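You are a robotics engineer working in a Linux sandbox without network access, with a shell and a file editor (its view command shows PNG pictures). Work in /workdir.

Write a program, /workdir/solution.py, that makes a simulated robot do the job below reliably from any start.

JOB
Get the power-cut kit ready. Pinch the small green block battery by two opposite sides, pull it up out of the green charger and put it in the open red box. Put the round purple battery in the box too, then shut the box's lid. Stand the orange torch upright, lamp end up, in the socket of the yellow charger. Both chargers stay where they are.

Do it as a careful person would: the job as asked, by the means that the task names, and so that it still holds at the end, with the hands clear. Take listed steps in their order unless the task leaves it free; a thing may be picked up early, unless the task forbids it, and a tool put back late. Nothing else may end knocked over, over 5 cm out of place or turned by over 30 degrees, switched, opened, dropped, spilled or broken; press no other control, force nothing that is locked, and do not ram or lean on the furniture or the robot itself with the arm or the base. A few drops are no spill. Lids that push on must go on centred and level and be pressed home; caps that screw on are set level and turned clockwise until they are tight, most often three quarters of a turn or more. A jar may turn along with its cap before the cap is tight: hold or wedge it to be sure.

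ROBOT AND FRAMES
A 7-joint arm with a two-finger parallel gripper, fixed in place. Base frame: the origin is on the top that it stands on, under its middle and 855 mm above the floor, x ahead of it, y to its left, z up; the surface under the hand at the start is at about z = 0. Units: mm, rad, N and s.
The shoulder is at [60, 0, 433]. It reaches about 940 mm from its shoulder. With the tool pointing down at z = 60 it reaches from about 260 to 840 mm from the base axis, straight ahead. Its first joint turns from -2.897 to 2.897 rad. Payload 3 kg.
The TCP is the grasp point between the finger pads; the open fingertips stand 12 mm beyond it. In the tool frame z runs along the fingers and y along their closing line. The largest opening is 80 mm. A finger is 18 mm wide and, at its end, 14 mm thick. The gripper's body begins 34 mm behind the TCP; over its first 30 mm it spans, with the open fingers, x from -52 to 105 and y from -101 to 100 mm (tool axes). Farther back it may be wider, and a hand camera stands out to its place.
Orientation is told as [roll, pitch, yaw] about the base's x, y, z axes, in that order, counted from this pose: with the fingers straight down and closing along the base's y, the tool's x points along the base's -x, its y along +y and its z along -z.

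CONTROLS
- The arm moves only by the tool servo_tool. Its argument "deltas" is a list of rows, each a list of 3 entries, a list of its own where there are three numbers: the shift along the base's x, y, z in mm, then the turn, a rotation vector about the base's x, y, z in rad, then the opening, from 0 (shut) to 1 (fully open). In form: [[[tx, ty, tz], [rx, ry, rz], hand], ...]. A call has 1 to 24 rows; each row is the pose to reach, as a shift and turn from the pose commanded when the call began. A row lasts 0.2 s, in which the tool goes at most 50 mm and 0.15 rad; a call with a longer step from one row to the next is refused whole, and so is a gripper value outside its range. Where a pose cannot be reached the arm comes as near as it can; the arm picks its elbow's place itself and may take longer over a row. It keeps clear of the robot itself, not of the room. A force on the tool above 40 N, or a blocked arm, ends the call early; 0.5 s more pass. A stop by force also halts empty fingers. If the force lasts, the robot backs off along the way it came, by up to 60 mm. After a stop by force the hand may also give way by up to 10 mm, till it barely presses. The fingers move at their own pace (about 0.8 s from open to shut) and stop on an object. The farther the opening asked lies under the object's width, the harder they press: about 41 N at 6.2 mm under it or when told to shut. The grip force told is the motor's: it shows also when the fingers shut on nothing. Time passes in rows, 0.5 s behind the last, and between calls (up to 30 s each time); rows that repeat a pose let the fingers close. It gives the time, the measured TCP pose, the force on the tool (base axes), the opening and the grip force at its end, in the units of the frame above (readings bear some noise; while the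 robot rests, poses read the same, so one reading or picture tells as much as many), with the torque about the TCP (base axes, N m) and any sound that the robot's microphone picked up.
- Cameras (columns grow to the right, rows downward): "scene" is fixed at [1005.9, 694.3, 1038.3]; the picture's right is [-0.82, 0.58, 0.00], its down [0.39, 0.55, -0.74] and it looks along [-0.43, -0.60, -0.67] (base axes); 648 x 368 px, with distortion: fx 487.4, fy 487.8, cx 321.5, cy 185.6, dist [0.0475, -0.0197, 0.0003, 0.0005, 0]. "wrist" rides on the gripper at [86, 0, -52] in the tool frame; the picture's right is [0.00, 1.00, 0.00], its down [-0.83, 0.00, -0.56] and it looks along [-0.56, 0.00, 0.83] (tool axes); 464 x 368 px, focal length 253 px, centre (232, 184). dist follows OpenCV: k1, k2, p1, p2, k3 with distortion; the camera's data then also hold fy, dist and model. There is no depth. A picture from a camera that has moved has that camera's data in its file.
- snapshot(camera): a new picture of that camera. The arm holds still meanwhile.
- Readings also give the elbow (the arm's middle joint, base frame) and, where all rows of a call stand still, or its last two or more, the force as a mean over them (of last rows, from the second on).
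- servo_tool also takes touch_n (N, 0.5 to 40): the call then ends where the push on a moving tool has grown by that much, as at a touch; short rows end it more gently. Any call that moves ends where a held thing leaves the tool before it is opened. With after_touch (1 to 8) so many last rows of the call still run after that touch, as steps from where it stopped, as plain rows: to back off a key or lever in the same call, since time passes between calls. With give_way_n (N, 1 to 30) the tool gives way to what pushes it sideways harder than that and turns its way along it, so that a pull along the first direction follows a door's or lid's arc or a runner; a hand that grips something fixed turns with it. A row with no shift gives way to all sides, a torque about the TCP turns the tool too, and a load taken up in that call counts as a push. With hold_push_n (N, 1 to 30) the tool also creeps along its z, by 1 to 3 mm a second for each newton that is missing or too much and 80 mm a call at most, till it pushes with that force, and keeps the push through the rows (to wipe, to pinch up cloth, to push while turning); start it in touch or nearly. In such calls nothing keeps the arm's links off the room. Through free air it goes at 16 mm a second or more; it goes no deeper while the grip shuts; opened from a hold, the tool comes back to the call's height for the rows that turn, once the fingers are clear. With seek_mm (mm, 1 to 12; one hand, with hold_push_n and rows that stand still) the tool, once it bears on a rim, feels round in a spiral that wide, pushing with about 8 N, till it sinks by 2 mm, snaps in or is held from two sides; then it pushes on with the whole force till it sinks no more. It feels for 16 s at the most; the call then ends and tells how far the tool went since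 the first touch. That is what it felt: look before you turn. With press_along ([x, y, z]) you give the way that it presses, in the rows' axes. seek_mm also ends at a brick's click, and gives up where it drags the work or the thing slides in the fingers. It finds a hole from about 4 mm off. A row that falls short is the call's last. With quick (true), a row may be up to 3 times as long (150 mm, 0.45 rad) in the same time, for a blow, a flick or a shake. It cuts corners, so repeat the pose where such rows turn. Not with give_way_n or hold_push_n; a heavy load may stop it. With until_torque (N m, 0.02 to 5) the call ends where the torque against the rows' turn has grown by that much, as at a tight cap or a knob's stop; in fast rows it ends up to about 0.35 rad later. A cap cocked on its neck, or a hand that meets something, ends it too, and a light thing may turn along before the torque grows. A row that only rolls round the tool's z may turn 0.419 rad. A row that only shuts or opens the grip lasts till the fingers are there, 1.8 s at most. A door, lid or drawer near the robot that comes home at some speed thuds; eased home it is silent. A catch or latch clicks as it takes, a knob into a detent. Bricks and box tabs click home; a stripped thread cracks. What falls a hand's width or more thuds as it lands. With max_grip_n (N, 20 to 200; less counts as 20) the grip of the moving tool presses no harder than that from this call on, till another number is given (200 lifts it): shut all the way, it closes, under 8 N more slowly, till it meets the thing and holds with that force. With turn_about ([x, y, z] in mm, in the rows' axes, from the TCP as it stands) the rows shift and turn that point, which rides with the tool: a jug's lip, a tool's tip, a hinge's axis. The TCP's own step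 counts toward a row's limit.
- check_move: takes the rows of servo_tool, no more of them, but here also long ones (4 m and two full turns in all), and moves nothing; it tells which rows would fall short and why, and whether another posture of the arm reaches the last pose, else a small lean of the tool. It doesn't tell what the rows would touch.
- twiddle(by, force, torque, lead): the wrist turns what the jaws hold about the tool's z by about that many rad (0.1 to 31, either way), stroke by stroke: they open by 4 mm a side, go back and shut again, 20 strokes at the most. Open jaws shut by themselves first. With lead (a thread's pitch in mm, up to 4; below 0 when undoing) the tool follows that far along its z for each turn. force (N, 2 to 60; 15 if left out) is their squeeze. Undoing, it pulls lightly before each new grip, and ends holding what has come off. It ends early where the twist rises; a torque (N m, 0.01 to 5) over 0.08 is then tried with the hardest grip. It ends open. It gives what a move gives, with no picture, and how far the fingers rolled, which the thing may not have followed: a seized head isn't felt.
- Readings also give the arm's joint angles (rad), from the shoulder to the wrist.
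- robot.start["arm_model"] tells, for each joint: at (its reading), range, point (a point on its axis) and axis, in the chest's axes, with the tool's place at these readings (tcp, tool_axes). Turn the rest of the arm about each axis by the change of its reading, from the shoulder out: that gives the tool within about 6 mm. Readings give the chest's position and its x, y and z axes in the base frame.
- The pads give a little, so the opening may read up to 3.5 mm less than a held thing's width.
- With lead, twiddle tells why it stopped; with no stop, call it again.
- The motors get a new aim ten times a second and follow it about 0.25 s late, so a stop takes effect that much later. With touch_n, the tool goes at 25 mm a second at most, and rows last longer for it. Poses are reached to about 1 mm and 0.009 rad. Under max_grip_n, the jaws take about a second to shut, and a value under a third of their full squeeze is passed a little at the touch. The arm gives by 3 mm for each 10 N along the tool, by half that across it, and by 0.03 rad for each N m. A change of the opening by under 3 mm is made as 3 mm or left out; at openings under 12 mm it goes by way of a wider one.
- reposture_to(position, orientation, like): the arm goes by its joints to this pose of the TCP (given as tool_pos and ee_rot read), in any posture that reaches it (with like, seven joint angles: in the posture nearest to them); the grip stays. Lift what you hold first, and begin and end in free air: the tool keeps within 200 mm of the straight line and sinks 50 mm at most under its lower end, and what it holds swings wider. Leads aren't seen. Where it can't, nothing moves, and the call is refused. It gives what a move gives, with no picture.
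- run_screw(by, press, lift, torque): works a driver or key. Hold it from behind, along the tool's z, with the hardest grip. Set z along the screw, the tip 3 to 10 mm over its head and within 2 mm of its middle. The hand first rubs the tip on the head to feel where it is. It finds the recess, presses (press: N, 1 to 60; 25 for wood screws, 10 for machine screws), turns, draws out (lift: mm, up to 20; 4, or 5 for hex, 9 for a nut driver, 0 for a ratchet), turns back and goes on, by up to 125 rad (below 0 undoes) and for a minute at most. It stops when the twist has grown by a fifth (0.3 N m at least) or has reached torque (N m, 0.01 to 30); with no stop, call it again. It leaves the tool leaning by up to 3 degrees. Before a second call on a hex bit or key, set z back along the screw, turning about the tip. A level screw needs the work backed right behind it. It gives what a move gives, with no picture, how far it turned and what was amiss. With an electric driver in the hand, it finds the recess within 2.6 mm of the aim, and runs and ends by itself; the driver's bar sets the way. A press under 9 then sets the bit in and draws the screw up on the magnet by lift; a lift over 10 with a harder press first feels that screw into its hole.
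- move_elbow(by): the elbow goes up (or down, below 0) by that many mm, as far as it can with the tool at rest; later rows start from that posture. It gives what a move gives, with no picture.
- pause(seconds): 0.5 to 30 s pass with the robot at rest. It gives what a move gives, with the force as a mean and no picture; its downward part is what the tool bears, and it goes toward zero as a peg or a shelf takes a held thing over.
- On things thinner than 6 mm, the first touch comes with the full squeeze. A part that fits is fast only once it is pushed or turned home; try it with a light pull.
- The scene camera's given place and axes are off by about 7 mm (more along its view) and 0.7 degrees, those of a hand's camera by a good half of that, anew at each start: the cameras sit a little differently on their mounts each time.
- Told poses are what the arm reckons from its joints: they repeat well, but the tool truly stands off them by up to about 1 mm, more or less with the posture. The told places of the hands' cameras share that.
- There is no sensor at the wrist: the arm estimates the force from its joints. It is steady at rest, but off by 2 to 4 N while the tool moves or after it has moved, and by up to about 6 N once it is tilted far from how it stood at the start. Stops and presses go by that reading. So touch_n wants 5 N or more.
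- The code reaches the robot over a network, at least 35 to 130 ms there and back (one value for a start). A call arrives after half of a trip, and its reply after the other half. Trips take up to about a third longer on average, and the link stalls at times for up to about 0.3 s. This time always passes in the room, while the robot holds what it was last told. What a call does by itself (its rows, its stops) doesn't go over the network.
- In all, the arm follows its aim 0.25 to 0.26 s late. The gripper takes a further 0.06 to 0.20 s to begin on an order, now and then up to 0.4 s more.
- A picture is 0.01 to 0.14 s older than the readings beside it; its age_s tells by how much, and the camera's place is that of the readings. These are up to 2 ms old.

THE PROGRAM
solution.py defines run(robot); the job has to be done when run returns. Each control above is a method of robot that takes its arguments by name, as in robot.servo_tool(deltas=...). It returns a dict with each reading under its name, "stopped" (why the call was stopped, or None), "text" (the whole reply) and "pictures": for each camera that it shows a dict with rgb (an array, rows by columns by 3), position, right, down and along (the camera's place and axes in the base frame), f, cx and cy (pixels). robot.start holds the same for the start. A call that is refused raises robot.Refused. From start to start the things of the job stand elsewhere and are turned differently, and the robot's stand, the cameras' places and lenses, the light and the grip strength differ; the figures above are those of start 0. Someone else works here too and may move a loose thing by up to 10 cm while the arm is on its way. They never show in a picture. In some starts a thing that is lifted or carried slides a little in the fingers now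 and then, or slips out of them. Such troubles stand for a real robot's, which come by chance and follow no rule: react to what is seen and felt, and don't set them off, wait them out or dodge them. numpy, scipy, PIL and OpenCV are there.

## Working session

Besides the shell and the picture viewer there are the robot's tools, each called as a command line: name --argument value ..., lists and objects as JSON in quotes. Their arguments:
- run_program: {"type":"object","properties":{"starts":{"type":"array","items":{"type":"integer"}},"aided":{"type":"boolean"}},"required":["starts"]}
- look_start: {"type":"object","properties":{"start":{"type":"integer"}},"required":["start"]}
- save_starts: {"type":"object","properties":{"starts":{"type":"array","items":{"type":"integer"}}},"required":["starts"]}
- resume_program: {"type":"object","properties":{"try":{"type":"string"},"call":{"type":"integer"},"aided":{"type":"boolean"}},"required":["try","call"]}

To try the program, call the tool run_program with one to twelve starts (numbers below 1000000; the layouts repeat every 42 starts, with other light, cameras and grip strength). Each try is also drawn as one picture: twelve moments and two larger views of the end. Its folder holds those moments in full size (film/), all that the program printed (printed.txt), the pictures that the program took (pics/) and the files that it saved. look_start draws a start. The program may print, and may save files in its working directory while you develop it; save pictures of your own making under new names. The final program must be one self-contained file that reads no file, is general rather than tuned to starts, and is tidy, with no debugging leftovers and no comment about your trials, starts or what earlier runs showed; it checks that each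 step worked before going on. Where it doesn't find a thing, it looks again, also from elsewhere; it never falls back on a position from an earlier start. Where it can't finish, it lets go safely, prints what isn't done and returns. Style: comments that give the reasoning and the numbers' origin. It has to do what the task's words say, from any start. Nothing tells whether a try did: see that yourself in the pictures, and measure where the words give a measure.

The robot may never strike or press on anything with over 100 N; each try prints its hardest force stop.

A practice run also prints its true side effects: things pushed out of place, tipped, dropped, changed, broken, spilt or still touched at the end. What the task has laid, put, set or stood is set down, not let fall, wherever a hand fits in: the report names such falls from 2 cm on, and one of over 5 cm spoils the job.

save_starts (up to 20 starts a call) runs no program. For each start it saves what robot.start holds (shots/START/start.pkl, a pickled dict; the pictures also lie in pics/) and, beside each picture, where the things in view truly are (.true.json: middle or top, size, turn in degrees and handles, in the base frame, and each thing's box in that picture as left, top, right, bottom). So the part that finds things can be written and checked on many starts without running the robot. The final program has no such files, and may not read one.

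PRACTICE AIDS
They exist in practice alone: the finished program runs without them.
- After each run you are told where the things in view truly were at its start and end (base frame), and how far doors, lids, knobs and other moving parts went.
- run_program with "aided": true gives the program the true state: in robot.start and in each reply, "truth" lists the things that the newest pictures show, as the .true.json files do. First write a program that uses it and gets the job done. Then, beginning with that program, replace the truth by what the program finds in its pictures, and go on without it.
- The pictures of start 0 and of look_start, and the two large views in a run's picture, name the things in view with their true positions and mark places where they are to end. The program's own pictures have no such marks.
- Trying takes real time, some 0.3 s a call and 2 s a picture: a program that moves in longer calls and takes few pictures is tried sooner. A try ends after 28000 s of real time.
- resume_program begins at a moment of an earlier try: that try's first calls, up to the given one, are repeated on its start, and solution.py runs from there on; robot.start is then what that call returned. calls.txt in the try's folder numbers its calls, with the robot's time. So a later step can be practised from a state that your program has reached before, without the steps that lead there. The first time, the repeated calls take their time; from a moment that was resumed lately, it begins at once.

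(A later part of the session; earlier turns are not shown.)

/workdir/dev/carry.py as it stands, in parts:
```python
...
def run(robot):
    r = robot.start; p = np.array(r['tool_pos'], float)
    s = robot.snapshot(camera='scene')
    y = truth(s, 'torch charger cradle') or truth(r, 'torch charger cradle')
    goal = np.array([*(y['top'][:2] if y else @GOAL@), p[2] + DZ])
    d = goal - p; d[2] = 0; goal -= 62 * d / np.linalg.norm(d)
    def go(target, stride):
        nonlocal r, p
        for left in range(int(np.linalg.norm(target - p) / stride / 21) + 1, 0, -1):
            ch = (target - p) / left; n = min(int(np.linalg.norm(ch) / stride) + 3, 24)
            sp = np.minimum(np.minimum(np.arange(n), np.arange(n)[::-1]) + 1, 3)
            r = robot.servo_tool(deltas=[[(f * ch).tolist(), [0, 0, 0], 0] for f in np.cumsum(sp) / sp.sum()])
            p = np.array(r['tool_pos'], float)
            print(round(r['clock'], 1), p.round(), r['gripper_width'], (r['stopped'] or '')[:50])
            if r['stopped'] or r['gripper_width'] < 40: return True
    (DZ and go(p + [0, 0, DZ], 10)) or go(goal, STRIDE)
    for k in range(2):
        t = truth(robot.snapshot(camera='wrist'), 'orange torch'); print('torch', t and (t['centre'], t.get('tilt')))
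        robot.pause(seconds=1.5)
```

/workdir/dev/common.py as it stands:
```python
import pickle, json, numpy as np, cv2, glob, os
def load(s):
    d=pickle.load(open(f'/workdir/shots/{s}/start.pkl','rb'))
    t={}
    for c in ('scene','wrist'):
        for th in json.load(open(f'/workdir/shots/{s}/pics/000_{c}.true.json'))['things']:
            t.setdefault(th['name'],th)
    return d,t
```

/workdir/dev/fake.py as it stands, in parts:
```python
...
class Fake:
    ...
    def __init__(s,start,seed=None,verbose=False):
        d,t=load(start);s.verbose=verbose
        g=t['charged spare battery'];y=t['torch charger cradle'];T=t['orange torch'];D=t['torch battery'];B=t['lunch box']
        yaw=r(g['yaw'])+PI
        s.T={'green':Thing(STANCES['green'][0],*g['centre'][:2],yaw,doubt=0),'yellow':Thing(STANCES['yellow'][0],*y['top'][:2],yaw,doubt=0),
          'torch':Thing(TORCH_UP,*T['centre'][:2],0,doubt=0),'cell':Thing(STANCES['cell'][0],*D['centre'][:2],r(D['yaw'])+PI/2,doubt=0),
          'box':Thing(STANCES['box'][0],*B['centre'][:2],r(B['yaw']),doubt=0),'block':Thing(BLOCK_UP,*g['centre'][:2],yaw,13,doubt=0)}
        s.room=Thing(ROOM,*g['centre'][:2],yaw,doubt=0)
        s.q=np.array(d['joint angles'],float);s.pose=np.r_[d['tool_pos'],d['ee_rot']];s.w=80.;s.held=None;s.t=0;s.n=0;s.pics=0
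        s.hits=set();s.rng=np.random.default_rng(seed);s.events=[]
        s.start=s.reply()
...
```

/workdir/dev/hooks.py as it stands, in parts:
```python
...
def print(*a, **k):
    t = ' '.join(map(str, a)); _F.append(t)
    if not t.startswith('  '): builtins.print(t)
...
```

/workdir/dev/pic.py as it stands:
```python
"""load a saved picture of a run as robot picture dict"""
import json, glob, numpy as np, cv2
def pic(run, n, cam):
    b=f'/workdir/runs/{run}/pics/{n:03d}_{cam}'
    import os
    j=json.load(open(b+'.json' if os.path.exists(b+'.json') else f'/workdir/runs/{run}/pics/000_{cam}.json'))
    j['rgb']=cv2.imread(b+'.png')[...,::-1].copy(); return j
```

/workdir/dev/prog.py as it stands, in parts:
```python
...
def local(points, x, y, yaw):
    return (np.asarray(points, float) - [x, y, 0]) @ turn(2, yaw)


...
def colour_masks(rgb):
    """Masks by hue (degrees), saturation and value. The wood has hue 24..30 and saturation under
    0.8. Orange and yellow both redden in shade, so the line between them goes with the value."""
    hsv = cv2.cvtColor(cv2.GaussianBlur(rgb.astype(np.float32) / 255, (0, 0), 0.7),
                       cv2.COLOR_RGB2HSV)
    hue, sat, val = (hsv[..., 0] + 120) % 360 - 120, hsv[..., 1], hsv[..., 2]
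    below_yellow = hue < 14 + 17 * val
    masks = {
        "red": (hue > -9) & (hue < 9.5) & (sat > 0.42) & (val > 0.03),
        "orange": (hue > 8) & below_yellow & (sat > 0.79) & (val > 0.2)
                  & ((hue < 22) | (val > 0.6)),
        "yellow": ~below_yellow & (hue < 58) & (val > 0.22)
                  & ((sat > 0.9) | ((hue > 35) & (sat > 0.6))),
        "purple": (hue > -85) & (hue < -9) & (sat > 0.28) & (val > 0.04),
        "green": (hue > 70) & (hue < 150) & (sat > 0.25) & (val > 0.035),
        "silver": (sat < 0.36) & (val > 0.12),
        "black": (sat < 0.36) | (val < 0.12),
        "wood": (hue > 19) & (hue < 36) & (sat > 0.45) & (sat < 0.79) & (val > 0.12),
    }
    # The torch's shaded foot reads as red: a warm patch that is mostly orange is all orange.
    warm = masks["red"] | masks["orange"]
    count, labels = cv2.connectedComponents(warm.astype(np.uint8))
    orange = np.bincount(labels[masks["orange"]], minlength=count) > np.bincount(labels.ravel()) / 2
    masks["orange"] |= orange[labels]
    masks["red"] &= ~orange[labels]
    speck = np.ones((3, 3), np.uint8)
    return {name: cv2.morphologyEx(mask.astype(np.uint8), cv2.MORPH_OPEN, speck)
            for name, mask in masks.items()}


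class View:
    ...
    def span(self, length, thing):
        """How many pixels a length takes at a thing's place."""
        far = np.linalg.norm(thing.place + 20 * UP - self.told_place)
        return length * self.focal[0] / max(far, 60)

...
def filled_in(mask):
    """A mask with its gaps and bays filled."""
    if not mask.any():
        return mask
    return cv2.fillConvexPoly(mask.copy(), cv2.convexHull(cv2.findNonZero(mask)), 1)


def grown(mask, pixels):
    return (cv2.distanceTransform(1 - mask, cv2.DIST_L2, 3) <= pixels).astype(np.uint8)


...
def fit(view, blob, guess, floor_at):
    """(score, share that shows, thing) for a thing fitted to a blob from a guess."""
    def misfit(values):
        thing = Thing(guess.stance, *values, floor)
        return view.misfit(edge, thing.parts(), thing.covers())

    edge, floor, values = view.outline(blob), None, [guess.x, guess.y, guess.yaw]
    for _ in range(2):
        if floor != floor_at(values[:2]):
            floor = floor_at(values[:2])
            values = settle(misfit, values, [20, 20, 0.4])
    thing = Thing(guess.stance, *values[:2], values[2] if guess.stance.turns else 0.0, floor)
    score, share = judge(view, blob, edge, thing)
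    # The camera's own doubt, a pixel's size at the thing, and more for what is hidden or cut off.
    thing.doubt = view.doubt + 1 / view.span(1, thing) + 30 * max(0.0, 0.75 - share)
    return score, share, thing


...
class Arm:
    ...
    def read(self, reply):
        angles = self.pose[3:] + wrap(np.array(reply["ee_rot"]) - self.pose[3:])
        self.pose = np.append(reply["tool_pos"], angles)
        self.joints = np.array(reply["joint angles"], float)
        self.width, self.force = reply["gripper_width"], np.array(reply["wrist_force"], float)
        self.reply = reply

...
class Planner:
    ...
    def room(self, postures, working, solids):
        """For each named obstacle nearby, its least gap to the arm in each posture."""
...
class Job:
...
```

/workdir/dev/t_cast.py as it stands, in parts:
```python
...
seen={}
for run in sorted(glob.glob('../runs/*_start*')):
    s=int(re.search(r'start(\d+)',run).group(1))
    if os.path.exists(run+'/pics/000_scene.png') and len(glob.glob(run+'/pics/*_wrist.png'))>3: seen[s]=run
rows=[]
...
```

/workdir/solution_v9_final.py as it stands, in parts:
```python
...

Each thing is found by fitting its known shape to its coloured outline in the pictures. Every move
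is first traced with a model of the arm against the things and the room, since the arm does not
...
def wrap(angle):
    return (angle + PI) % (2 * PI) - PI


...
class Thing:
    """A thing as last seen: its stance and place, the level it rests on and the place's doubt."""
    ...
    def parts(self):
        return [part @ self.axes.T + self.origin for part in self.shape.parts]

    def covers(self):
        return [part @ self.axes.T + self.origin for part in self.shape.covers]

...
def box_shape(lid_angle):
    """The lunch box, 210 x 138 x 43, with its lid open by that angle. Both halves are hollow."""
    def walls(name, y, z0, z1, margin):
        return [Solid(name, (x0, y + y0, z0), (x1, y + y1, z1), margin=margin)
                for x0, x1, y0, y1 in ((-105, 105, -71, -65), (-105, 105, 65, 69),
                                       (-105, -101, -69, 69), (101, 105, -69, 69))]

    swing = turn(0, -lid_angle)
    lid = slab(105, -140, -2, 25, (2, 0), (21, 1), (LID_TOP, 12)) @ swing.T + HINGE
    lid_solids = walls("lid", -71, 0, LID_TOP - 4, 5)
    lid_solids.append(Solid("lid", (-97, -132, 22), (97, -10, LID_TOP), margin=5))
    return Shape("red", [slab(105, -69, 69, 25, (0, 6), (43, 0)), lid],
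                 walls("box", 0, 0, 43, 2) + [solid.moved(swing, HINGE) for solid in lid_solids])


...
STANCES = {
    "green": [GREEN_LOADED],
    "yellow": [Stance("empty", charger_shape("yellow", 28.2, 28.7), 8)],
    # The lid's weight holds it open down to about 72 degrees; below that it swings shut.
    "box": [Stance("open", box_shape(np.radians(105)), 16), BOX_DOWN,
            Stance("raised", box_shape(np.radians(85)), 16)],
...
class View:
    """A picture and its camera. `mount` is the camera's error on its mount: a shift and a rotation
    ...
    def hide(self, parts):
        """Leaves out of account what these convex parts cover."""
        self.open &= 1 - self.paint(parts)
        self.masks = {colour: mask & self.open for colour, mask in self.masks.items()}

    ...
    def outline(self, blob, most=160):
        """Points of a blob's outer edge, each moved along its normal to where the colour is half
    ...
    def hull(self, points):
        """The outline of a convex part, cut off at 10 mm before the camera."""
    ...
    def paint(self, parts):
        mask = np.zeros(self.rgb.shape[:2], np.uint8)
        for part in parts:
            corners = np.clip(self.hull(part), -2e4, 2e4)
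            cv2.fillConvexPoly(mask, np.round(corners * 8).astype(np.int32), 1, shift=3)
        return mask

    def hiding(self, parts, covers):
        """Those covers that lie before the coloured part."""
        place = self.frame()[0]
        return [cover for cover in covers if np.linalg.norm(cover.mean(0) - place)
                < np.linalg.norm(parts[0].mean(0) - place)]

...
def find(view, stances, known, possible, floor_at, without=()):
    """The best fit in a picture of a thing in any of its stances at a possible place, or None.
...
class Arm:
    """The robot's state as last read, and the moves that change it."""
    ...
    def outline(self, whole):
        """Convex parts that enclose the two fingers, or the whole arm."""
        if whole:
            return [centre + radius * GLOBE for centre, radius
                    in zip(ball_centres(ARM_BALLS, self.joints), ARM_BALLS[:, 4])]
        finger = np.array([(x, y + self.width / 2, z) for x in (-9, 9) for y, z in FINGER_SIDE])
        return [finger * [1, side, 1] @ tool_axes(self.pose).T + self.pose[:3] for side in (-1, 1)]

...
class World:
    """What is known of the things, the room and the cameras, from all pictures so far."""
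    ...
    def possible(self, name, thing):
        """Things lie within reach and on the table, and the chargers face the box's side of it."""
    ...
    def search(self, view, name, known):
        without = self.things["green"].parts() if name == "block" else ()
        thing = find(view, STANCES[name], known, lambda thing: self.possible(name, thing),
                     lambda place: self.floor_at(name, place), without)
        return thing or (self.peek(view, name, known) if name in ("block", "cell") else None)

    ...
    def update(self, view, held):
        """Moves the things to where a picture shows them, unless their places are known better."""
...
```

View /tmp/a.png

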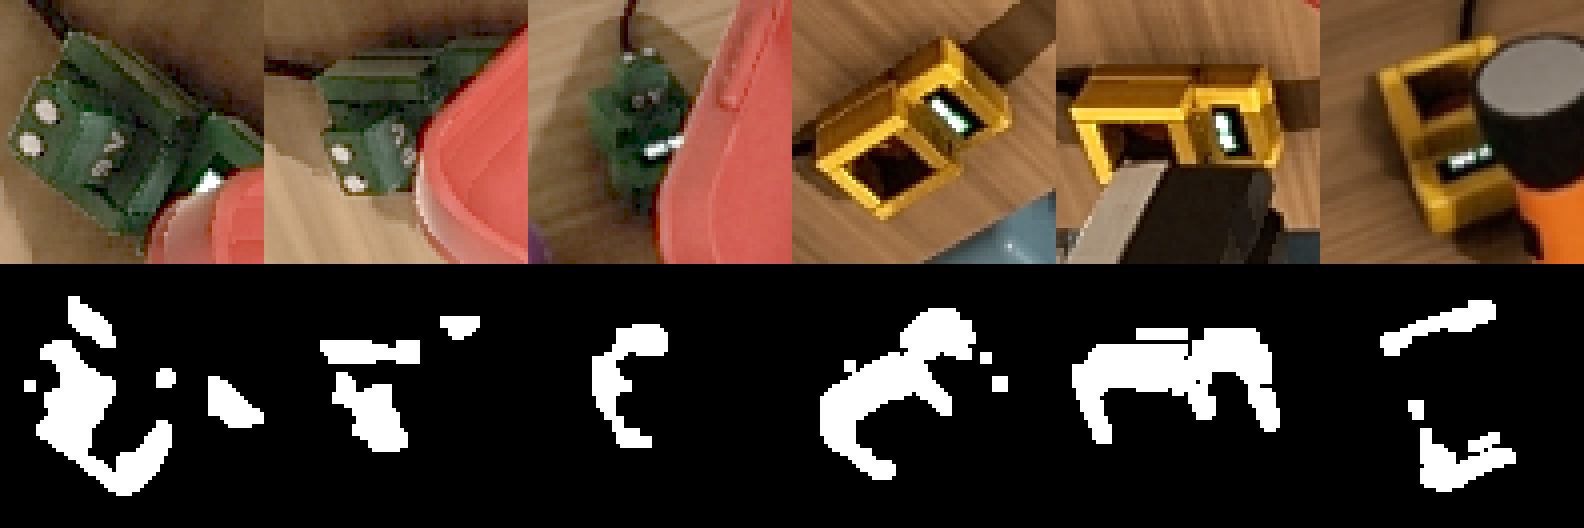

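```bash
cd /workdir/dev; cat > t_chg.py <<'EOF'
"""charger detection without a prior over the survey pictures of all runs: python t_chg.py MODULE PART PARTS"""
import sys,glob,os,re,pickle,importlib,json
import numpy as np
P=importlib.import_module(sys.argv[1]);part,parts=int(sys.argv[2]),int(sys.argv[3])
from common import load
from pic import pic
def truth_of(t):
    g=t['charged spare battery'];y=t['torch charger cradle'];T=t['orange torch'];B=t['lunch box'];r=np.radians
    return {'green':(*g['centre'][:2],r(g['yaw'])+np.pi),'yellow':(*y['top'][:2],r(y['yaw'])+np.pi),'torch':(*T['centre'][:2],0),'box':(*B['centre'][:2],r(B['yaw']))}
class R: Refused=Exception
r=R();r.start=load(0)[0];arm=P.Arm(r);v=P.View(r.start['pictures']['wrist'],np.zeros(6),5);v.hide(arm.outline(whole=False));OPEN=v.open
seen={}
for run in sorted(glob.glob('../runs/*_start*')):
    s=int(re.search(r'start(\d+)',run).group(1))
    if os.path.exists(run+'/pics/000_scene.png') and len(glob.glob(run+'/pics/*_wrist.png'))>7 and int(os.path.basename(run)[:3])<=30: seen[s]=os.path.basename(run)
res={}
for s,run in sorted(seen.items())[part::parts]:
    tr=truth_of(load(s%42)[1]);T={n:P.Thing(P.STANCES[n][0],*p) for n,p in tr.items()}
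    w=P.World(r);w.things['box']=T['box']
    ns=[int(os.path.basename(f)[:3]) for f in sorted(glob.glob(f'../runs/{run}/pics/*_wrist.png'))[:7]]
    for n,cam in [(0,'scene')]+[(n,'wrist') for n in ns]:
        v=P.View(pic(run,n,cam),np.zeros(6),5)
        if cam=='wrist': v.open=OPEN.copy();v.hide([])
        for name in P.CHARGERS:
            t=T[name];cov=v.hiding(t.parts(),T['box'].parts()+T['torch'].parts()+T['torch'].covers())
            area=P.cv2.contourArea(v.hull(np.vstack(t.parts())).astype(np.float32))+1
            vis=np.count_nonzero(v.paint([np.vstack(t.parts())])&v.open&(1-v.paint(cov)))/area
            f=P.find(v,P.STANCES[name],None,lambda th:w.possible(name,th),lambda p:0.0)
            res[s,n,cam,name]=(vis,None if f is None else (np.hypot(f.x-t.x,f.y-t.y),np.degrees(P.wrap(f.yaw-t.yaw)),f.doubt))
pickle.dump(res,open(f'/tmp/chg_{sys.argv[1]}_{part}.pkl','wb'))
EOF
cat > t_chg_sum.py <<'EOF'
import sys,glob,pickle,numpy as np
for m in sys.argv[1:]:
    res={}
    for f in glob.glob(f'/tmp/chg_{m}_?.pkl'): res.update(pickle.load(open(f,'rb')))
    print(m,len(res))
    for cam in('scene','wrist'):
        for name in('green','yellow'):
            A={k:v for k,v in res.items() if k[2:]==(cam,name)};lim=35 if cam=='scene' else 16
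            ok=lambda f:f is not None and f[0]<lim and abs(f[1])<15
            line=f'  {cam} {name:6s}'
            for lo,hi in((.85,9),(.6,.85),(.3,.6)):
                B=[f for v,f in A.values() if lo<=v<hi];line+=f' vis>{lo}: {sum(map(ok,B))}/{len(B)}'
            E=np.array([f[:2] for v,f in A.values() if ok(f)])
            bad=[(k[0],k[1],round(v,1),int(f[0]),int(f[1])) for k,(v,f) in A.items() if f is not None and not ok(f)]
            print(line,f' err {E[:,0].mean():.2f} yaw {np.abs(E[:,1]).mean():.2f} wrong {len(bad)}',bad[:7])
    none=[s for s in sorted({k[0] for k in res}) if not any(f for k,(v,f) in res.items() if k[0]==s and k[1]==0)]
    print('  no charger in start pictures:',none)
EOF
cat > chg.sh <<'EOF'
export OMP_NUM_THREADS=1 OPENBLAS_NUM_THREADS=1
for m in "$@"; do (python t_chg.py $m 0 2 & python t_chg.py $m 1 2; wait); done; python t_chg_sum.py "$@"
EOF
cp ../solution_v9_final.py v9.py; time sh chg.sh v9
```

```text
v9 1216
  scene green  vis>0.85: 63/67 vis>0.6: 1/5 vis>0.3: 0/3  err 14.06 yaw 1.72 wrong 3 [(5, 0, np.float64(1.1), 55, -1), (1004, 0, np.float64(1.1), 70, 34), (41, 0, np.float64(1.1), 35, 0)]
  scene yellow vis>0.85: 66/71 vis>0.6: 1/3 vis>0.3: 0/2  err 13.86 yaw 1.28 wrong 5 [(5, 0, np.float64(1.1), 66, 1), (1004, 0, np.float64(1.1), 51, -4), (1006, 0, np.float64(0.9), 11, 102), (7, 0, np.float64(0.8), 27, 17), (41, 0, np.float64(1.1), 35, 5)]
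  wrist green  vis>0.85: 278/289 vis>0.6: 24/32 vis>0.3: 10/34  err 4.64 yaw 0.69 wrong 1 [(432, 0, np.float64(0.7), 58, 26)]
  wrist yellow vis>0.85: 354/362 vis>0.6: 19/25 vis>0.3: 5/56  err 4.60 yaw 0.71 wrong 2 [(1032, 0, np.float64(1.1), 31, 6), (1037, 0, np.float64(0.6), 44, -18)]
  no charger in start pictures: [1039]
real	0m41.978s
user	1m20.166s
sys	0m1.457s
```

```bash
cd /workdir/dev; python - <<'EOF'
s=open('v9.py').read()
def rep(s,a,b):
    assert s.count(a)==1,a
    return s.replace(a,b)
A=lambda s,v:rep(s,'(sat > 0.25) & (val > 0.035)',f'(sat > 0.25) & (val > {v})')
def B(s):
    return rep(s,'''    return {name: cv2.morphologyEx(mask.astype(np.uint8), cv2.MORPH_OPEN, speck)
            for name, mask in masks.items()}''','''    out = {name: cv2.morphologyEx(mask.astype(np.uint8), cv2.MORPH_OPEN, speck)
            for name, mask in masks.items()}
    count, labels = cv2.connectedComponents(masks["yellow"].astype(np.uint8))
    kept = np.bincount(labels[out["yellow"] > 0], minlength=count) > 0
    out["yellow"] = kept[labels].astype(np.uint8)
    return out''')
def C(s):
    s=rep(s,'''    edge, floor, values = view.outline(blob), None, [guess.x, guess.y, guess.yaw]
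''','''    edge, floor, values = view.outline(blob), None, [guess.x, guess.y, guess.yaw]
    if guess.stance.name in ("empty", "loaded") and len(edge):
        depth = cv2.distanceTransform(filled_in(blob), cv2.DIST_L2, 3)
        x, y = np.round(edge).astype(int).T
        edge = edge[depth[y, x] < 2 + view.span(6, guess)]
''')
    return s
D=lambda s:rep(s,'((sat > 0.9) | ((hue > 35)','((sat > 0.84) | ((hue > 35)')
open('va.py','w').write(A(s,0.012));open('vb2.py','w').write(B(s));open('vc.py','w').write(C(s));open('vd.py','w').write(D(s))
open('vabc.py','w').write(C(B(A(s,0.012))))
EOF
sed -i 's/round(v,1),int/round(float(v),1),int/' t_chg_sum.py; sh chg.sh va vb2 vc vd vabc
```

```text
va 1216
  scene green  vis>0.85: 63/67 vis>0.6: 2/5 vis>0.3: 0/3  err 13.98 yaw 1.25 wrong 4 [(5, 0, 1.1, 55, -1), (38, 0, 1.1, 15, 20), (1004, 0, 1.1, 70, 14), (41, 0, 1.1, 35, 0)]
  scene yellow vis>0.85: 66/71 vis>0.6: 1/3 vis>0.3: 0/2  err 13.86 yaw 1.28 wrong 5 [(5, 0, 1.1, 66, 1), (1004, 0, 1.1, 51, -4), (1006, 0, 0.9, 11, 102), (7, 0, 0.8, 27, 17), (41, 0, 1.1, 35, 5)]
  wrist green  vis>0.85: 289/289 vis>0.6: 28/32 vis>0.3: 12/34  err 4.45 yaw 0.65 wrong 1 [(432, 0, 0.7, 58, 25)]
  wrist yellow vis>0.85: 354/362 vis>0.6: 19/25 vis>0.3: 5/56  err 4.60 yaw 0.71 wrong 2 [(1032, 0, 1.1, 31, 6), (1037, 0, 0.6, 44, -18)]
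  no charger in start pictures: []
vb2 1216
  scene green  vis>0.85: 63/67 vis>0.6: 1/5 vis>0.3: 0/3  err 14.06 yaw 1.72 wrong 3 [(41, 0, 1.1, 35, 0), (5, 0, 1.1, 55, -1), (1004, 0, 1.1, 70, 34)]
  scene yellow vis>0.85: 67/71 vis>0.6: 2/3 vis>0.3: 0/2  err 14.19 yaw 1.43 wrong 5 [(41, 0, 1.1, 35, 3), (5, 0, 1.1, 66, 1), (1004, 0, 1.1, 51, -2), (1006, 0, 0.9, 11, 93), (1014, 0, 0.5, 13, 141)]
  wrist green  vis>0.85: 278/289 vis>0.6: 24/32 vis>0.3: 10/34  err 4.64 yaw 0.69 wrong 1 [(432, 0, 0.7, 58, 26)]
  wrist yellow vis>0.85: 358/362 vis>0.6: 20/25 vis>0.3: 5/56  err 4.60 yaw 0.65 wrong 3 [(1037, 0, 0.6, 44, -17), (1012, 0, 0.5, 27, -6), (1032, 0, 1.1, 31, 5)]
  no charger in start pictures: [1039]
vc 1216
  scene green  vis>0.85: 63/67 vis>0.6: 1/5 vis>0.3: 0/3  err 14.32 yaw 1.45 wrong 4 [(5, 0, 1.1, 55, -1), (1004, 0, 1.1, 67, 21), (41, 0, 1.1, 36, 3), (1041, 0, 1.0, 31, 86)]
  scene yellow vis>0.85: 66/71 vis>0.6: 2/3 vis>0.3: 1/2  err 14.12 yaw 1.44 wrong 5 [(5, 0, 1.1, 66, 1), (1004, 0, 1.1, 50, -4), (1006, 0, 0.9, 14, 102), (1014, 0, 0.5, 11, 53), (41, 0, 1.1, 35, 5)]
  wrist green  vis>0.85: 285/289 vis>0.6: 28/32 vis>0.3: 11/34  err 4.63 yaw 0.74 wrong 4 [(31, 14, 1.0, 9, 81), (36, 0, 0.8, 2, 88), (1030, 16, 0.6, 3, -15), (432, 0, 0.7, 58, 26)]
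  wrist yellow vis>0.85: 361/362 vis>0.6: 22/25 vis>0.3: 4/56  err 4.73 yaw 0.75 wrong 6 [(1032, 0, 1.1, 31, 5), (0, 12, 0.6, 51, 90), (462, 11, 0.7, 31, 144), (1003, 6, 0.6, 21, -17), (1037, 0, 0.6, 44, -17), (1037, 9, 0.8, 30, 91)]
  no charger in start pictures: []
vd 1216
  scene green  vis>0.85: 63/67 vis>0.6: 1/5 vis>0.3: 0/3  err 14.06 yaw 1.72 wrong 3 [(5, 0, 1.1, 55, -1), (1004, 0, 1.1, 70, 34), (41, 0, 1.1, 35, 0)]
  scene yellow vis>0.85: 68/71 vis>0.6: 3/3 vis>0.3: 1/2  err 14.23 yaw 1.24 wrong 4 [(5, 0, 1.1, 65, 0), (1004, 0, 1.1, 52, -4), (1014, 0, 0.5, 14, 52), (41, 0, 1.1, 35, 2)]
  wrist green  vis>0.85: 278/289 vis>0.6: 24/32 vis>0.3: 10/34  err 4.64 yaw 0.69 wrong 1 [(432, 0, 0.7, 58, 26)]
  wrist yellow vis>0.85: 357/362 vis>0.6: 20/25 vis>0.3: 4/56  err 4.60 yaw 0.61 wrong 5 [(1012, 0, 0.5, 18, -20), (1032, 0, 1.1, 30, 6), (1037, 0, 0.6, 44, -17), (1039, 3, 1.0, 17, 0), (1039, 9, 1.0, 16, -1)]
  no charger in start pictures: []
vabc 1216
  scene green  vis>0.85: 64/67 vis>0.6: 1/5 vis>0.3: 0/3  err 14.26 yaw 1.36 wrong 4 [(5, 0, 1.1, 55, -1), (1004, 0, 1.1, 67, 9), (41, 0, 1.1, 36, 3), (1039, 0, 0.8, 17, 61)]
  scene yellow vis>0.85: 67/71 vis>0.6: 2/3 vis>0.3: 1/2  err 14.04 yaw 1.53 wrong 4 [(5, 0, 1.1, 67, 1), (1004, 0, 1.1, 51, -2), (1006, 0, 0.9, 13, 96), (41, 0, 1.1, 35, 3)]
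  wrist green  vis>0.85: 289/289 vis>0.6: 29/32 vis>0.3: 13/34  err 4.46 yaw 0.65 wrong 2 [(432, 0, 0.7, 58, 25), (462, 16, 0.5, 29, 89)]
  wrist yellow vis>0.85: 360/362 vis>0.6: 22/25 vis>0.3: 4/56  err 4.67 yaw 0.66 wrong 8 [(1012, 0, 0.5, 57, 84), (1032, 0, 1.1, 31, 4), (0, 12, 0.6, 51, 89), (462, 11, 0.7, 32, 144), (1003, 6, 0.6, 18, -17), (1037, 0, 0.6, 44, -17), (1039, 3, 1.0, 16, -1)]
  no charger in start pictures: []
```

```bash
cd /workdir/dev; python - <<'EOF'
s=open('v9.py').read()
def rep(s,a,b):
    assert s.count(a)==1,a
    return s.replace(a,b)
A=lambda s,v:rep(s,'(sat > 0.25) & (val > 0.035)',f'(sat > 0.25) & (val > {v})')
D=lambda s,v:rep(s,'((sat > 0.9) | ((hue > 35)',f'((sat > {v}) | ((hue > 35)')
open('vad.py','w').write(D(A(s,0.012),0.84));open('vad2.py','w').write(D(A(s,0.018),0.81))
EOF
sh chg.sh vad vad2
cat > t_false.py <<'EOF'
import glob,os,re,cv2,numpy as np,sys
import v9,vad
seen={}
for run in sorted(glob.glob('../runs/*_start*')):
    s=int(re.search(r'start(\d+)',run).group(1))
    if len(glob.glob(run+'/pics/*_wrist.png'))>12: seen[s]=run
rows=[]
for s,run in sorted(seen.items()):
    for f in sorted(glob.glob(run+'/pics/*_wrist.png'))[:24]+[run+'/pics/000_scene.png']:
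        im=cv2.imread(f)[...,::-1].copy();a=v9.colour_masks(im);b=vad.colour_masks(im)
        for c in('green','yellow'):
            new=b[c]&(1-v9.grown(a[c],10));rows.append((int(new.sum()),c,f))
for c in('green','yellow'):
    R=sorted([r for r in rows if r[1]==c],reverse=True);print(c,len(R),'with >20 px:',sum(r[0]>20 for r in R),'>100:',sum(r[0]>100 for r in R))
    tiles=[];done=set()
    for n,_,f in R:
        if f.split('/')[2] in done or 'scene' in f: continue
        done.add(f.split('/')[2])
        im=cv2.imread(f);a=v9.colour_masks(im[...,::-1].copy())[c];b=vad.colour_masks(im[...,::-1].copy())[c]
        o=(255*(im/255.)**0.6).astype(np.uint8);o[b>a]=(255,0,255);o=cv2.resize(o,(348,276),interpolation=cv2.INTER_AREA)
        cv2.putText(o,f'{f.split("/")[2][9:]} {f[-13:-10]} {n}',(5,20),0,0.6,(255,255,0),2);tiles.append(o)
        if len(tiles)==4: break
    cv2.imwrite(f'/tmp/{c}.png',np.hstack(tiles))
cv2.imwrite('/tmp/a.png',np.vstack([cv2.imread('/tmp/green.png'),cv2.imread('/tmp/yellow.png')]))
EOF
time python t_false.py
```

```text
vad 1216
  scene green  vis>0.85: 63/67 vis>0.6: 2/5 vis>0.3: 0/3  err 13.98 yaw 1.25 wrong 4 [(41, 0, 1.1, 35, 0), (5, 0, 1.1, 55, -1), (38, 0, 1.1, 15, 20), (1004, 0, 1.1, 70, 14)]
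  scene yellow vis>0.85: 68/71 vis>0.6: 3/3 vis>0.3: 1/2  err 14.23 yaw 1.24 wrong 4 [(41, 0, 1.1, 35, 2), (5, 0, 1.1, 65, 0), (1004, 0, 1.1, 52, -4), (1014, 0, 0.5, 14, 52)]
  wrist green  vis>0.85: 289/289 vis>0.6: 28/32 vis>0.3: 12/34  err 4.45 yaw 0.65 wrong 1 [(432, 0, 0.7, 58, 25)]
  wrist yellow vis>0.85: 357/362 vis>0.6: 20/25 vis>0.3: 4/56  err 4.60 yaw 0.61 wrong 5 [(1037, 0, 0.6, 44, -17), (1039, 3, 1.0, 17, 0), (1039, 9, 1.0, 16, -1), (1012, 0, 0.5, 18, -20), (1032, 0, 1.1, 30, 6)]
  no charger in start pictures: []
vad2 1216
  scene green  vis>0.85: 62/67 vis>0.6: 1/5 vis>0.3: 0/3  err 13.96 yaw 1.22 wrong 5 [(41, 0, 1.1, 35, 0), (1041, 0, 1.0, 38, 62), (5, 0, 1.1, 55, -1), (38, 0, 1.1, 16, 21), (1004, 0, 1.1, 66, 0)]
  scene yellow vis>0.85: 69/71 vis>0.6: 3/3 vis>0.3: 1/2  err 14.52 yaw 1.56 wrong 3 [(5, 0, 1.1, 66, 1), (1004, 0, 1.1, 52, -4), (1014, 0, 0.5, 15, 140)]
  wrist green  vis>0.85: 288/289 vis>0.6: 27/32 vis>0.3: 12/34  err 4.46 yaw 0.64 wrong 2 [(432, 0, 0.7, 58, 25), (36, 0, 0.8, 4, 91)]
  wrist yellow vis>0.85: 357/362 vis>0.6: 20/25 vis>0.3: 4/56  err 4.61 yaw 0.59 wrong 7 [(1037, 0, 0.6, 44, -16), (1039, 0, 0.7, 16, 35), (1039, 3, 1.0, 17, 0), (1039, 6, 0.6, 17, 0), (1039, 9, 1.0, 16, 0), (1012, 0, 0.5, 17, -20), (1032, 0, 1.1, 29, 4)]
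  no charger in start pictures: []
green 1900 with >20 px: 180 >100: 117
yellow 1900 with >20 px: 104 >100: 40
real	1m10.520s
user	1m10.044s
sys	0m2.902s
```

View /tmp/a.png

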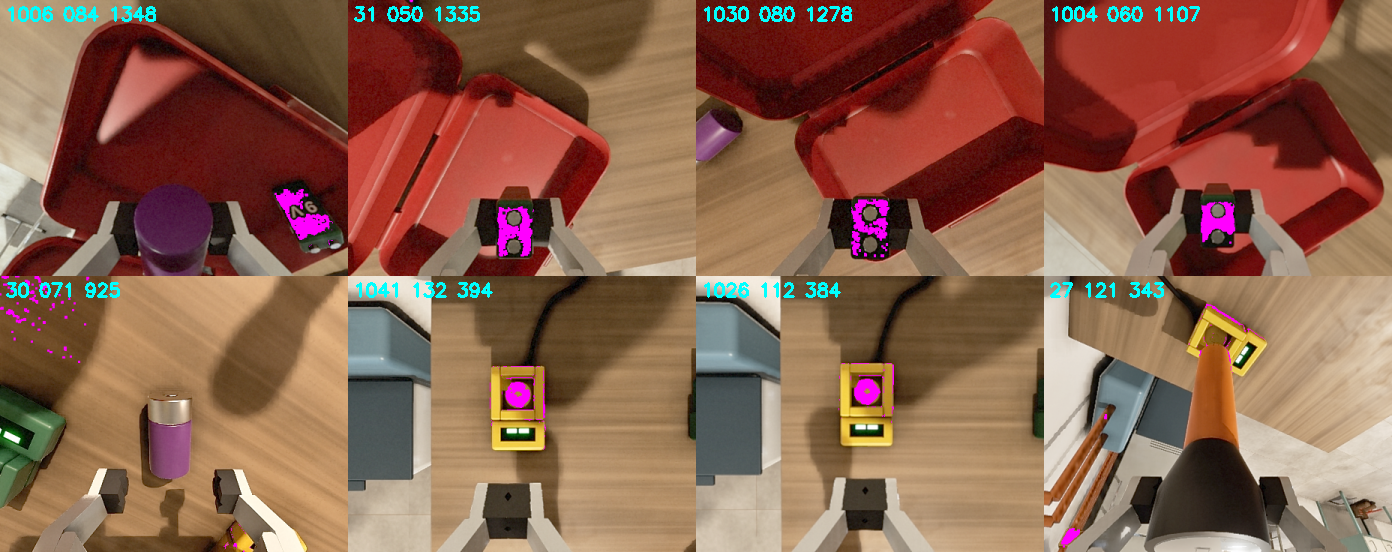

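```bash
cd /workdir/dev; grep -n "class Load" -A95 ../src/p3_arm.py; cat t_load.py | head -40; grep -n "masks\[" ../src/p3_arm.py ../src/p5_job.py
```

```text
153:class Load:
154-    """A thing in the hand: the grip it was taken with and, in the tool's frame, its axes, its
155-    origin and the direction `up` that is to be vertical when it is set down."""
156-
157-    def __init__(self, name, thing, pose, grip):
158-        self.name, self.stance, self.shape, self.grip = name, thing.stance, thing.shape, grip
159-        axes = tool_axes(pose)
160-        self.axes, self.origin = axes.T @ thing.axes, (thing.origin - pose[:3]) @ axes
161-        self.origin[1] = 0  # the fingers centre it
162-        self.up, self.taken = UP @ axes, (self.axes, self.origin)
163-        self.taken_lying = thing.stance is TORCH_DOWN
164-        self.letting_go = grip.opening if name == "torch" else grip.width + 10
165-        # The torch, 17 in radius and its weight 100 up, topples if it lands at about 170 mm/s
166-        # sideways. 10 mm a row are 50 mm/s, which is a tenth of that energy.
167-        self.stride = 10 if name == "torch" else 18
168-        self.sunk = 0.0  # in the fingers, as far as it has been seen
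169-
170-    def sag(self):
171-        """How much lower it may come to hang unseen."""
172-        return max(self.grip.play - self.sunk, 0)
173-
174-    def thing(self, pose):
175-        axes = tool_axes(pose)
176-        return Thing(Stance("held", self.shape, 0, axes @ self.axes, pose[:3] + axes @ self.origin),
177-                     0, 0, 0)
178-
179-    def left_at(self, pose, floor):
180-        """The thing as it rests on that level if it is let go at this pose."""
181-        thing = self.thing(pose)
182-        across = thing.axes @ self.stance.axes[0]
183-        yaw = np.arctan2(across[1], across[0]) if self.stance.turns else 0.0
184-        place = thing.origin - placed(self.stance.shift, 0, 0, yaw)
185-        return Thing(self.stance, *place[:2], yaw, floor, 4)
186-
187-    def foot(self, pose):
188-        """The point under the load's middle, at the level of its lowest point."""
189-        thing = self.thing(pose)
190-        points = np.vstack(thing.parts() + thing.covers())
191-        middle = thing.origin if self.stance is TORCH_UP else points.mean(0)
192-        return np.append(middle[:2], points[:, 2].min())
193-
194-    def resting_pose(self, spot, yaw, lean=0.0):
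195-        """The tool's pose at which the load rests on a spot, level or with that much more pitch."""
196-        x, y, z = self.up * [-1, 1, -1]
197-        pose = np.array([0, 0, 0, np.arctan2(y, z), np.arctan2(-x, np.hypot(y, z)) + lean, yaw])
198-        return pose_at(spot - self.foot(pose), *pose[3:])
199-
200-    def balls(self):
201-        """Balls round it in the tool's frame, the last where its foot would be if it sank."""
202-        balls = [(*(self.origin + z * self.axes[:, 2]), radius) for z, radius in self.shape.balls]
203-        lowest = min(balls, key=lambda ball: self.up @ ball[:3])
204-        return balls + [(*(lowest[:3] - max(self.sag() - 6, 0) * self.up), lowest[3])]
205-
206-    def measure(self, view, pose):
207-        """Fits where the torch hangs in the fingers. The batteries, dark in the hand's shade, show
208-        too little for that, and so does a torch that points away from the camera."""
209-        down = -UP @ tool_axes(pose)
210-        if self.stance is not TORCH_UP or down @ self.up > -0.9:
211-            return
212-        shifts = np.array([down, np.cross([0, 1, 0], down), [0, 1, 0]])
213-
214-        def hold(values):
215-            swing = turn(1, values[3]) @ turn(0, values[4])
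216-            self.axes = swing @ self.taken[0]
217-            self.origin = swing @ self.taken[1] + values[:3] @ shifts
218-            return self.thing(pose)
219-
220-        def misfit(values):  # the last value takes up a blur or shade that widens the outline
221-            thing = hold(values)
222-            return 0.3 * (view.misfit(edge, thing.parts(), thing.covers()) - values[5])
223-
224-        # First roughly: where it covers most of its own colour and least of any other.
225-        votes = 2 * view.masks[self.shape.colour].astype(int) - 1
226-        guesses = [np.array([sunk, 0, 0, swing, 0, 0]) for sunk in range(0, 39, 3)
227-                   for swing in np.arange(-4, 5) * 0.1]
228-        best = max(guesses, key=lambda values: votes[view.silhouette(hold(values)) > 0].sum()
229-                   - 10 * values[0] - 300 * abs(values[3]))
230-        silhouette = view.silhouette(hold(best))
231-        blobs = [blob for blob in view.blobs(self.shape.colour)
232-                 if overlap(blob, silhouette)[1] > 0.5]
233-        if blobs:
234-            edge = view.outline(blobs[0])
235-            best = settle(misfit, best, [5, 1, 0.7, 0.1, 0.015, 0.7], (3, 2, 1, 0.6, 0.4, 0.3, 0.3))
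236-        hold(best)
237-        self.sunk, self.up = best[0], self.axes[:, 2]
238-
239-
240-class Arm:
241-    """The robot's state as last read, and the moves that change it."""
242-
243-    def __init__(self, robot):
244-        self.robot, self.pose, self.load, self.dropped = robot, np.zeros(6), None, None
245-        self.read(robot.start)
246-        self.opening = FULL_OPENING
247-        self.refused = []  # postures that the robot would not go to
248-
from vb import *
for run in sys.argv[1:]:
    out=[]
    for n,e in enumerate(logs(run)):
        if 'load' not in e[1]: continue
        name,taken,up,pose,m=e[1]['load'];v,T,cam=view_of(e);v=View(e[1]['pictures']['wrist'],m,2);v.hide(Arm(type('R',(),{'start':e[1]['state']})).outline(False))
        ld=Load(name,Thing(TORCH_UP if name=='torch' else BLOCK_UP,0,0,0),pose,50);ld.taken=taken;ld.up=taken[0][:,2]
        ld.measure(v,pose);t=ld.thing(pose);c=t.origin+86*t.axes[:,2]*(name=='torch')
        out.append(f'{n}{name[0]} s{ld.sunk:.0f} e{np.round(c-T[name][:3]).astype(int)} t{np.degrees(np.arccos(t.axes[2,2])):.0f}/{T[name][4]}')
    print(run,'; '.join(out))
../src/p3_arm.py:225:        votes = 2 * view.masks[self.shape.colour].astype(int) - 1
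```

```bash
cd /workdir/dev; python - <<'EOF'
s=open('v9.py').read()
def rep(s,a,b):
    assert s.count(a)==1,a
    return s.replace(a,b)
A=lambda s,v:rep(s,'(sat > 0.25) & (val > 0.035)',f'(sat > 0.25) & (val > {v})')
D=lambda s,v:rep(s,'((sat > 0.9) | ((hue > 35)',f'((sat > {v}) | ((hue > 35)')
open('vad.py','w').write(D(A(s,0.012),'0.96 - 0.25 * val'));open('vad2.py','w').write(D(A(s,0.012),'0.98 - 0.35 * val'))
EOF
sh chg.sh vad vad2; python t_false.py
```

```text
vad 1216
  scene green  vis>0.85: 63/67 vis>0.6: 2/5 vis>0.3: 0/3  err 13.98 yaw 1.25 wrong 4 [(41, 0, 1.1, 35, 0), (5, 0, 1.1, 55, -1), (38, 0, 1.1, 15, 20), (1004, 0, 1.1, 70, 14)]
  scene yellow vis>0.85: 67/71 vis>0.6: 3/3 vis>0.3: 1/2  err 14.27 yaw 1.46 wrong 5 [(41, 0, 1.1, 35, 3), (5, 0, 1.1, 67, 0), (1004, 0, 1.1, 52, -3), (1006, 0, 0.9, 11, 94), (1014, 0, 0.5, 12, 143)]
  wrist green  vis>0.85: 289/289 vis>0.6: 28/32 vis>0.3: 12/34  err 4.45 yaw 0.65 wrong 1 [(432, 0, 0.7, 58, 25)]
  wrist yellow vis>0.85: 357/362 vis>0.6: 21/25 vis>0.3: 5/56  err 4.62 yaw 0.66 wrong 4 [(1037, 0, 0.6, 44, -17), (1039, 3, 1.0, 17, 0), (1012, 0, 0.5, 18, -19), (1032, 0, 1.1, 30, 4)]
  no charger in start pictures: []
vad2 1216
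  scene green  vis>0.85: 63/67 vis>0.6: 2/5 vis>0.3: 0/3  err 13.98 yaw 1.25 wrong 4 [(41, 0, 1.1, 35, 0), (5, 0, 1.1, 55, -1), (38, 0, 1.1, 15, 20), (1004, 0, 1.1, 70, 14)]
  scene yellow vis>0.85: 68/71 vis>0.6: 3/3 vis>0.3: 1/2  err 14.19 yaw 1.35 wrong 4 [(41, 0, 1.1, 35, 3), (5, 0, 1.1, 66, 0), (1004, 0, 1.1, 52, -4), (1014, 0, 0.5, 5, -17)]
  wrist green  vis>0.85: 289/289 vis>0.6: 28/32 vis>0.3: 12/34  err 4.45 yaw 0.65 wrong 1 [(432, 0, 0.7, 58, 25)]
  wrist yellow vis>0.85: 358/362 vis>0.6: 21/25 vis>0.3: 5/56  err 4.62 yaw 0.65 wrong 5 [(1037, 0, 0.6, 44, -17), (1039, 3, 1.0, 17, 0), (1039, 6, 0.6, 16, 1), (1012, 0, 0.5, 18, -19), (1032, 0, 1.1, 30, 5)]
  no charger in start pictures: []
green 1900 with >20 px: 180 >100: 117
yellow 1900 with >20 px: 71 >100: 31
```

```bash
cd /workdir/dev; python - <<'EOF'
s=open('v9.py').read()
def rep(s,a,b):
    assert s.count(a)==1,a
    return s.replace(a,b)
A=lambda s,v:rep(s,'(sat > 0.25) & (val > 0.035)',f'(sat > 0.25) & (val > {v})')
D=lambda s,v:rep(s,'((sat > 0.9) | ((hue > 35)',f'((sat > {v}) | ((hue > 35)')
open('vad.py','w').write(D(A(s,0.012),'np.clip(0.98 - 0.35 * val, 0.82, 0.9)'))
EOF
sh chg.sh vad; python t_false.py
cat > t_room0.py <<'EOF'
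"""the room as placed from the start pictures alone: python t_room0.py MODULE"""
import sys,glob,os,re,importlib
import numpy as np
P=importlib.import_module(sys.argv[1])
from common import load
from pic import pic
class R: Refused=Exception
seen={}
for run in sorted(glob.glob('../runs/*_start*')):
    s=int(re.search(r'start(\d+)',run).group(1))
    if os.path.exists(run+'/pics/000_scene.png') and os.path.exists(run+'/pics/000_wrist.png'): seen[s]=os.path.basename(run)
for d in glob.glob('../shots/*'): seen[int(os.path.basename(d))]=None
one=[];bad=[];ys=[]
for s,run in sorted(seen.items())[int(sys.argv[2])::2]:
    d,t=load(s%42);r=R()
    r.start=load(s)[0] if run is None else {**d,'pictures':{c:pic(run,0,c) for c in('scene','wrist')}}
    g=np.array(t['charged spare battery']['centre'][:2]);y=np.array(t['torch charger cradle']['top'][:2]);yaw=np.arctan2(*(y-g)[::-1])
    w=P.Job(r).world;have=[n for n in P.CHARGERS if n in w.things]
    e=None if not w.room else (int(np.hypot(w.room.x-g[0],w.room.y-g[1])),int(np.degrees(P.wrap(w.room.yaw-yaw))),int(w.room.doubt))
    if len(have)<2: one.append((s,have,e))
    elif e[0]>e[2] or abs(e[1])>6: bad.append((s,e))
    if 'box' not in w.things: print('no box',s)
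    ys.append(P.local([*t['lunch box']['centre'][:2],0],*g,yaw)[:2])
print(len(ys),'one:',one);print('off:',bad);print('box in room',np.min(ys,0).round(),np.max(ys,0).round())
EOF
export OMP_NUM_THREADS=1; python t_room0.py vad 0 > r1.txt & python t_room0.py vad 1 > r2.txt; wait; cat r1.txt r2.txt
```

```text
vad 1216
  scene green  vis>0.85: 63/67 vis>0.6: 2/5 vis>0.3: 0/3  err 13.98 yaw 1.25 wrong 4 [(41, 0, 1.1, 35, 0), (5, 0, 1.1, 55, -1), (38, 0, 1.1, 15, 20), (1004, 0, 1.1, 70, 14)]
  scene yellow vis>0.85: 68/71 vis>0.6: 3/3 vis>0.3: 1/2  err 14.20 yaw 1.38 wrong 4 [(41, 0, 1.1, 35, 3), (5, 0, 1.1, 66, 0), (1004, 0, 1.1, 52, -4), (1014, 0, 0.5, 7, -22)]
  wrist green  vis>0.85: 289/289 vis>0.6: 28/32 vis>0.3: 12/34  err 4.45 yaw 0.65 wrong 1 [(432, 0, 0.7, 58, 25)]
  wrist yellow vis>0.85: 358/362 vis>0.6: 21/25 vis>0.3: 5/56  err 4.61 yaw 0.66 wrong 4 [(1037, 0, 0.6, 44, -17), (1039, 3, 1.0, 17, 0), (1012, 0, 0.5, 18, -19), (1032, 0, 1.1, 30, 5)]
  no charger in start pictures: []
green 1900 with >20 px: 180 >100: 117
yellow 1900 with >20 px: 81 >100: 36
no box 1006
52 one: [(458, ['yellow'], (1, 0, 30)), (1030, ['yellow'], (3, 0, 30))]
off: [(18, (13, 0, 10))]
box in room [-149.  169.] [-71. 295.]
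no box 1013
51 one: [(31, ['yellow'], (10, 1, 30)), (33, ['yellow'], (2, 0, 30)), (1029, ['yellow'], (9, 0, 30))]
off: [(19, (11, 0, 10)), (432, (58, 11, 16))]
box in room [-146.  170.] [-55. 301.]
```

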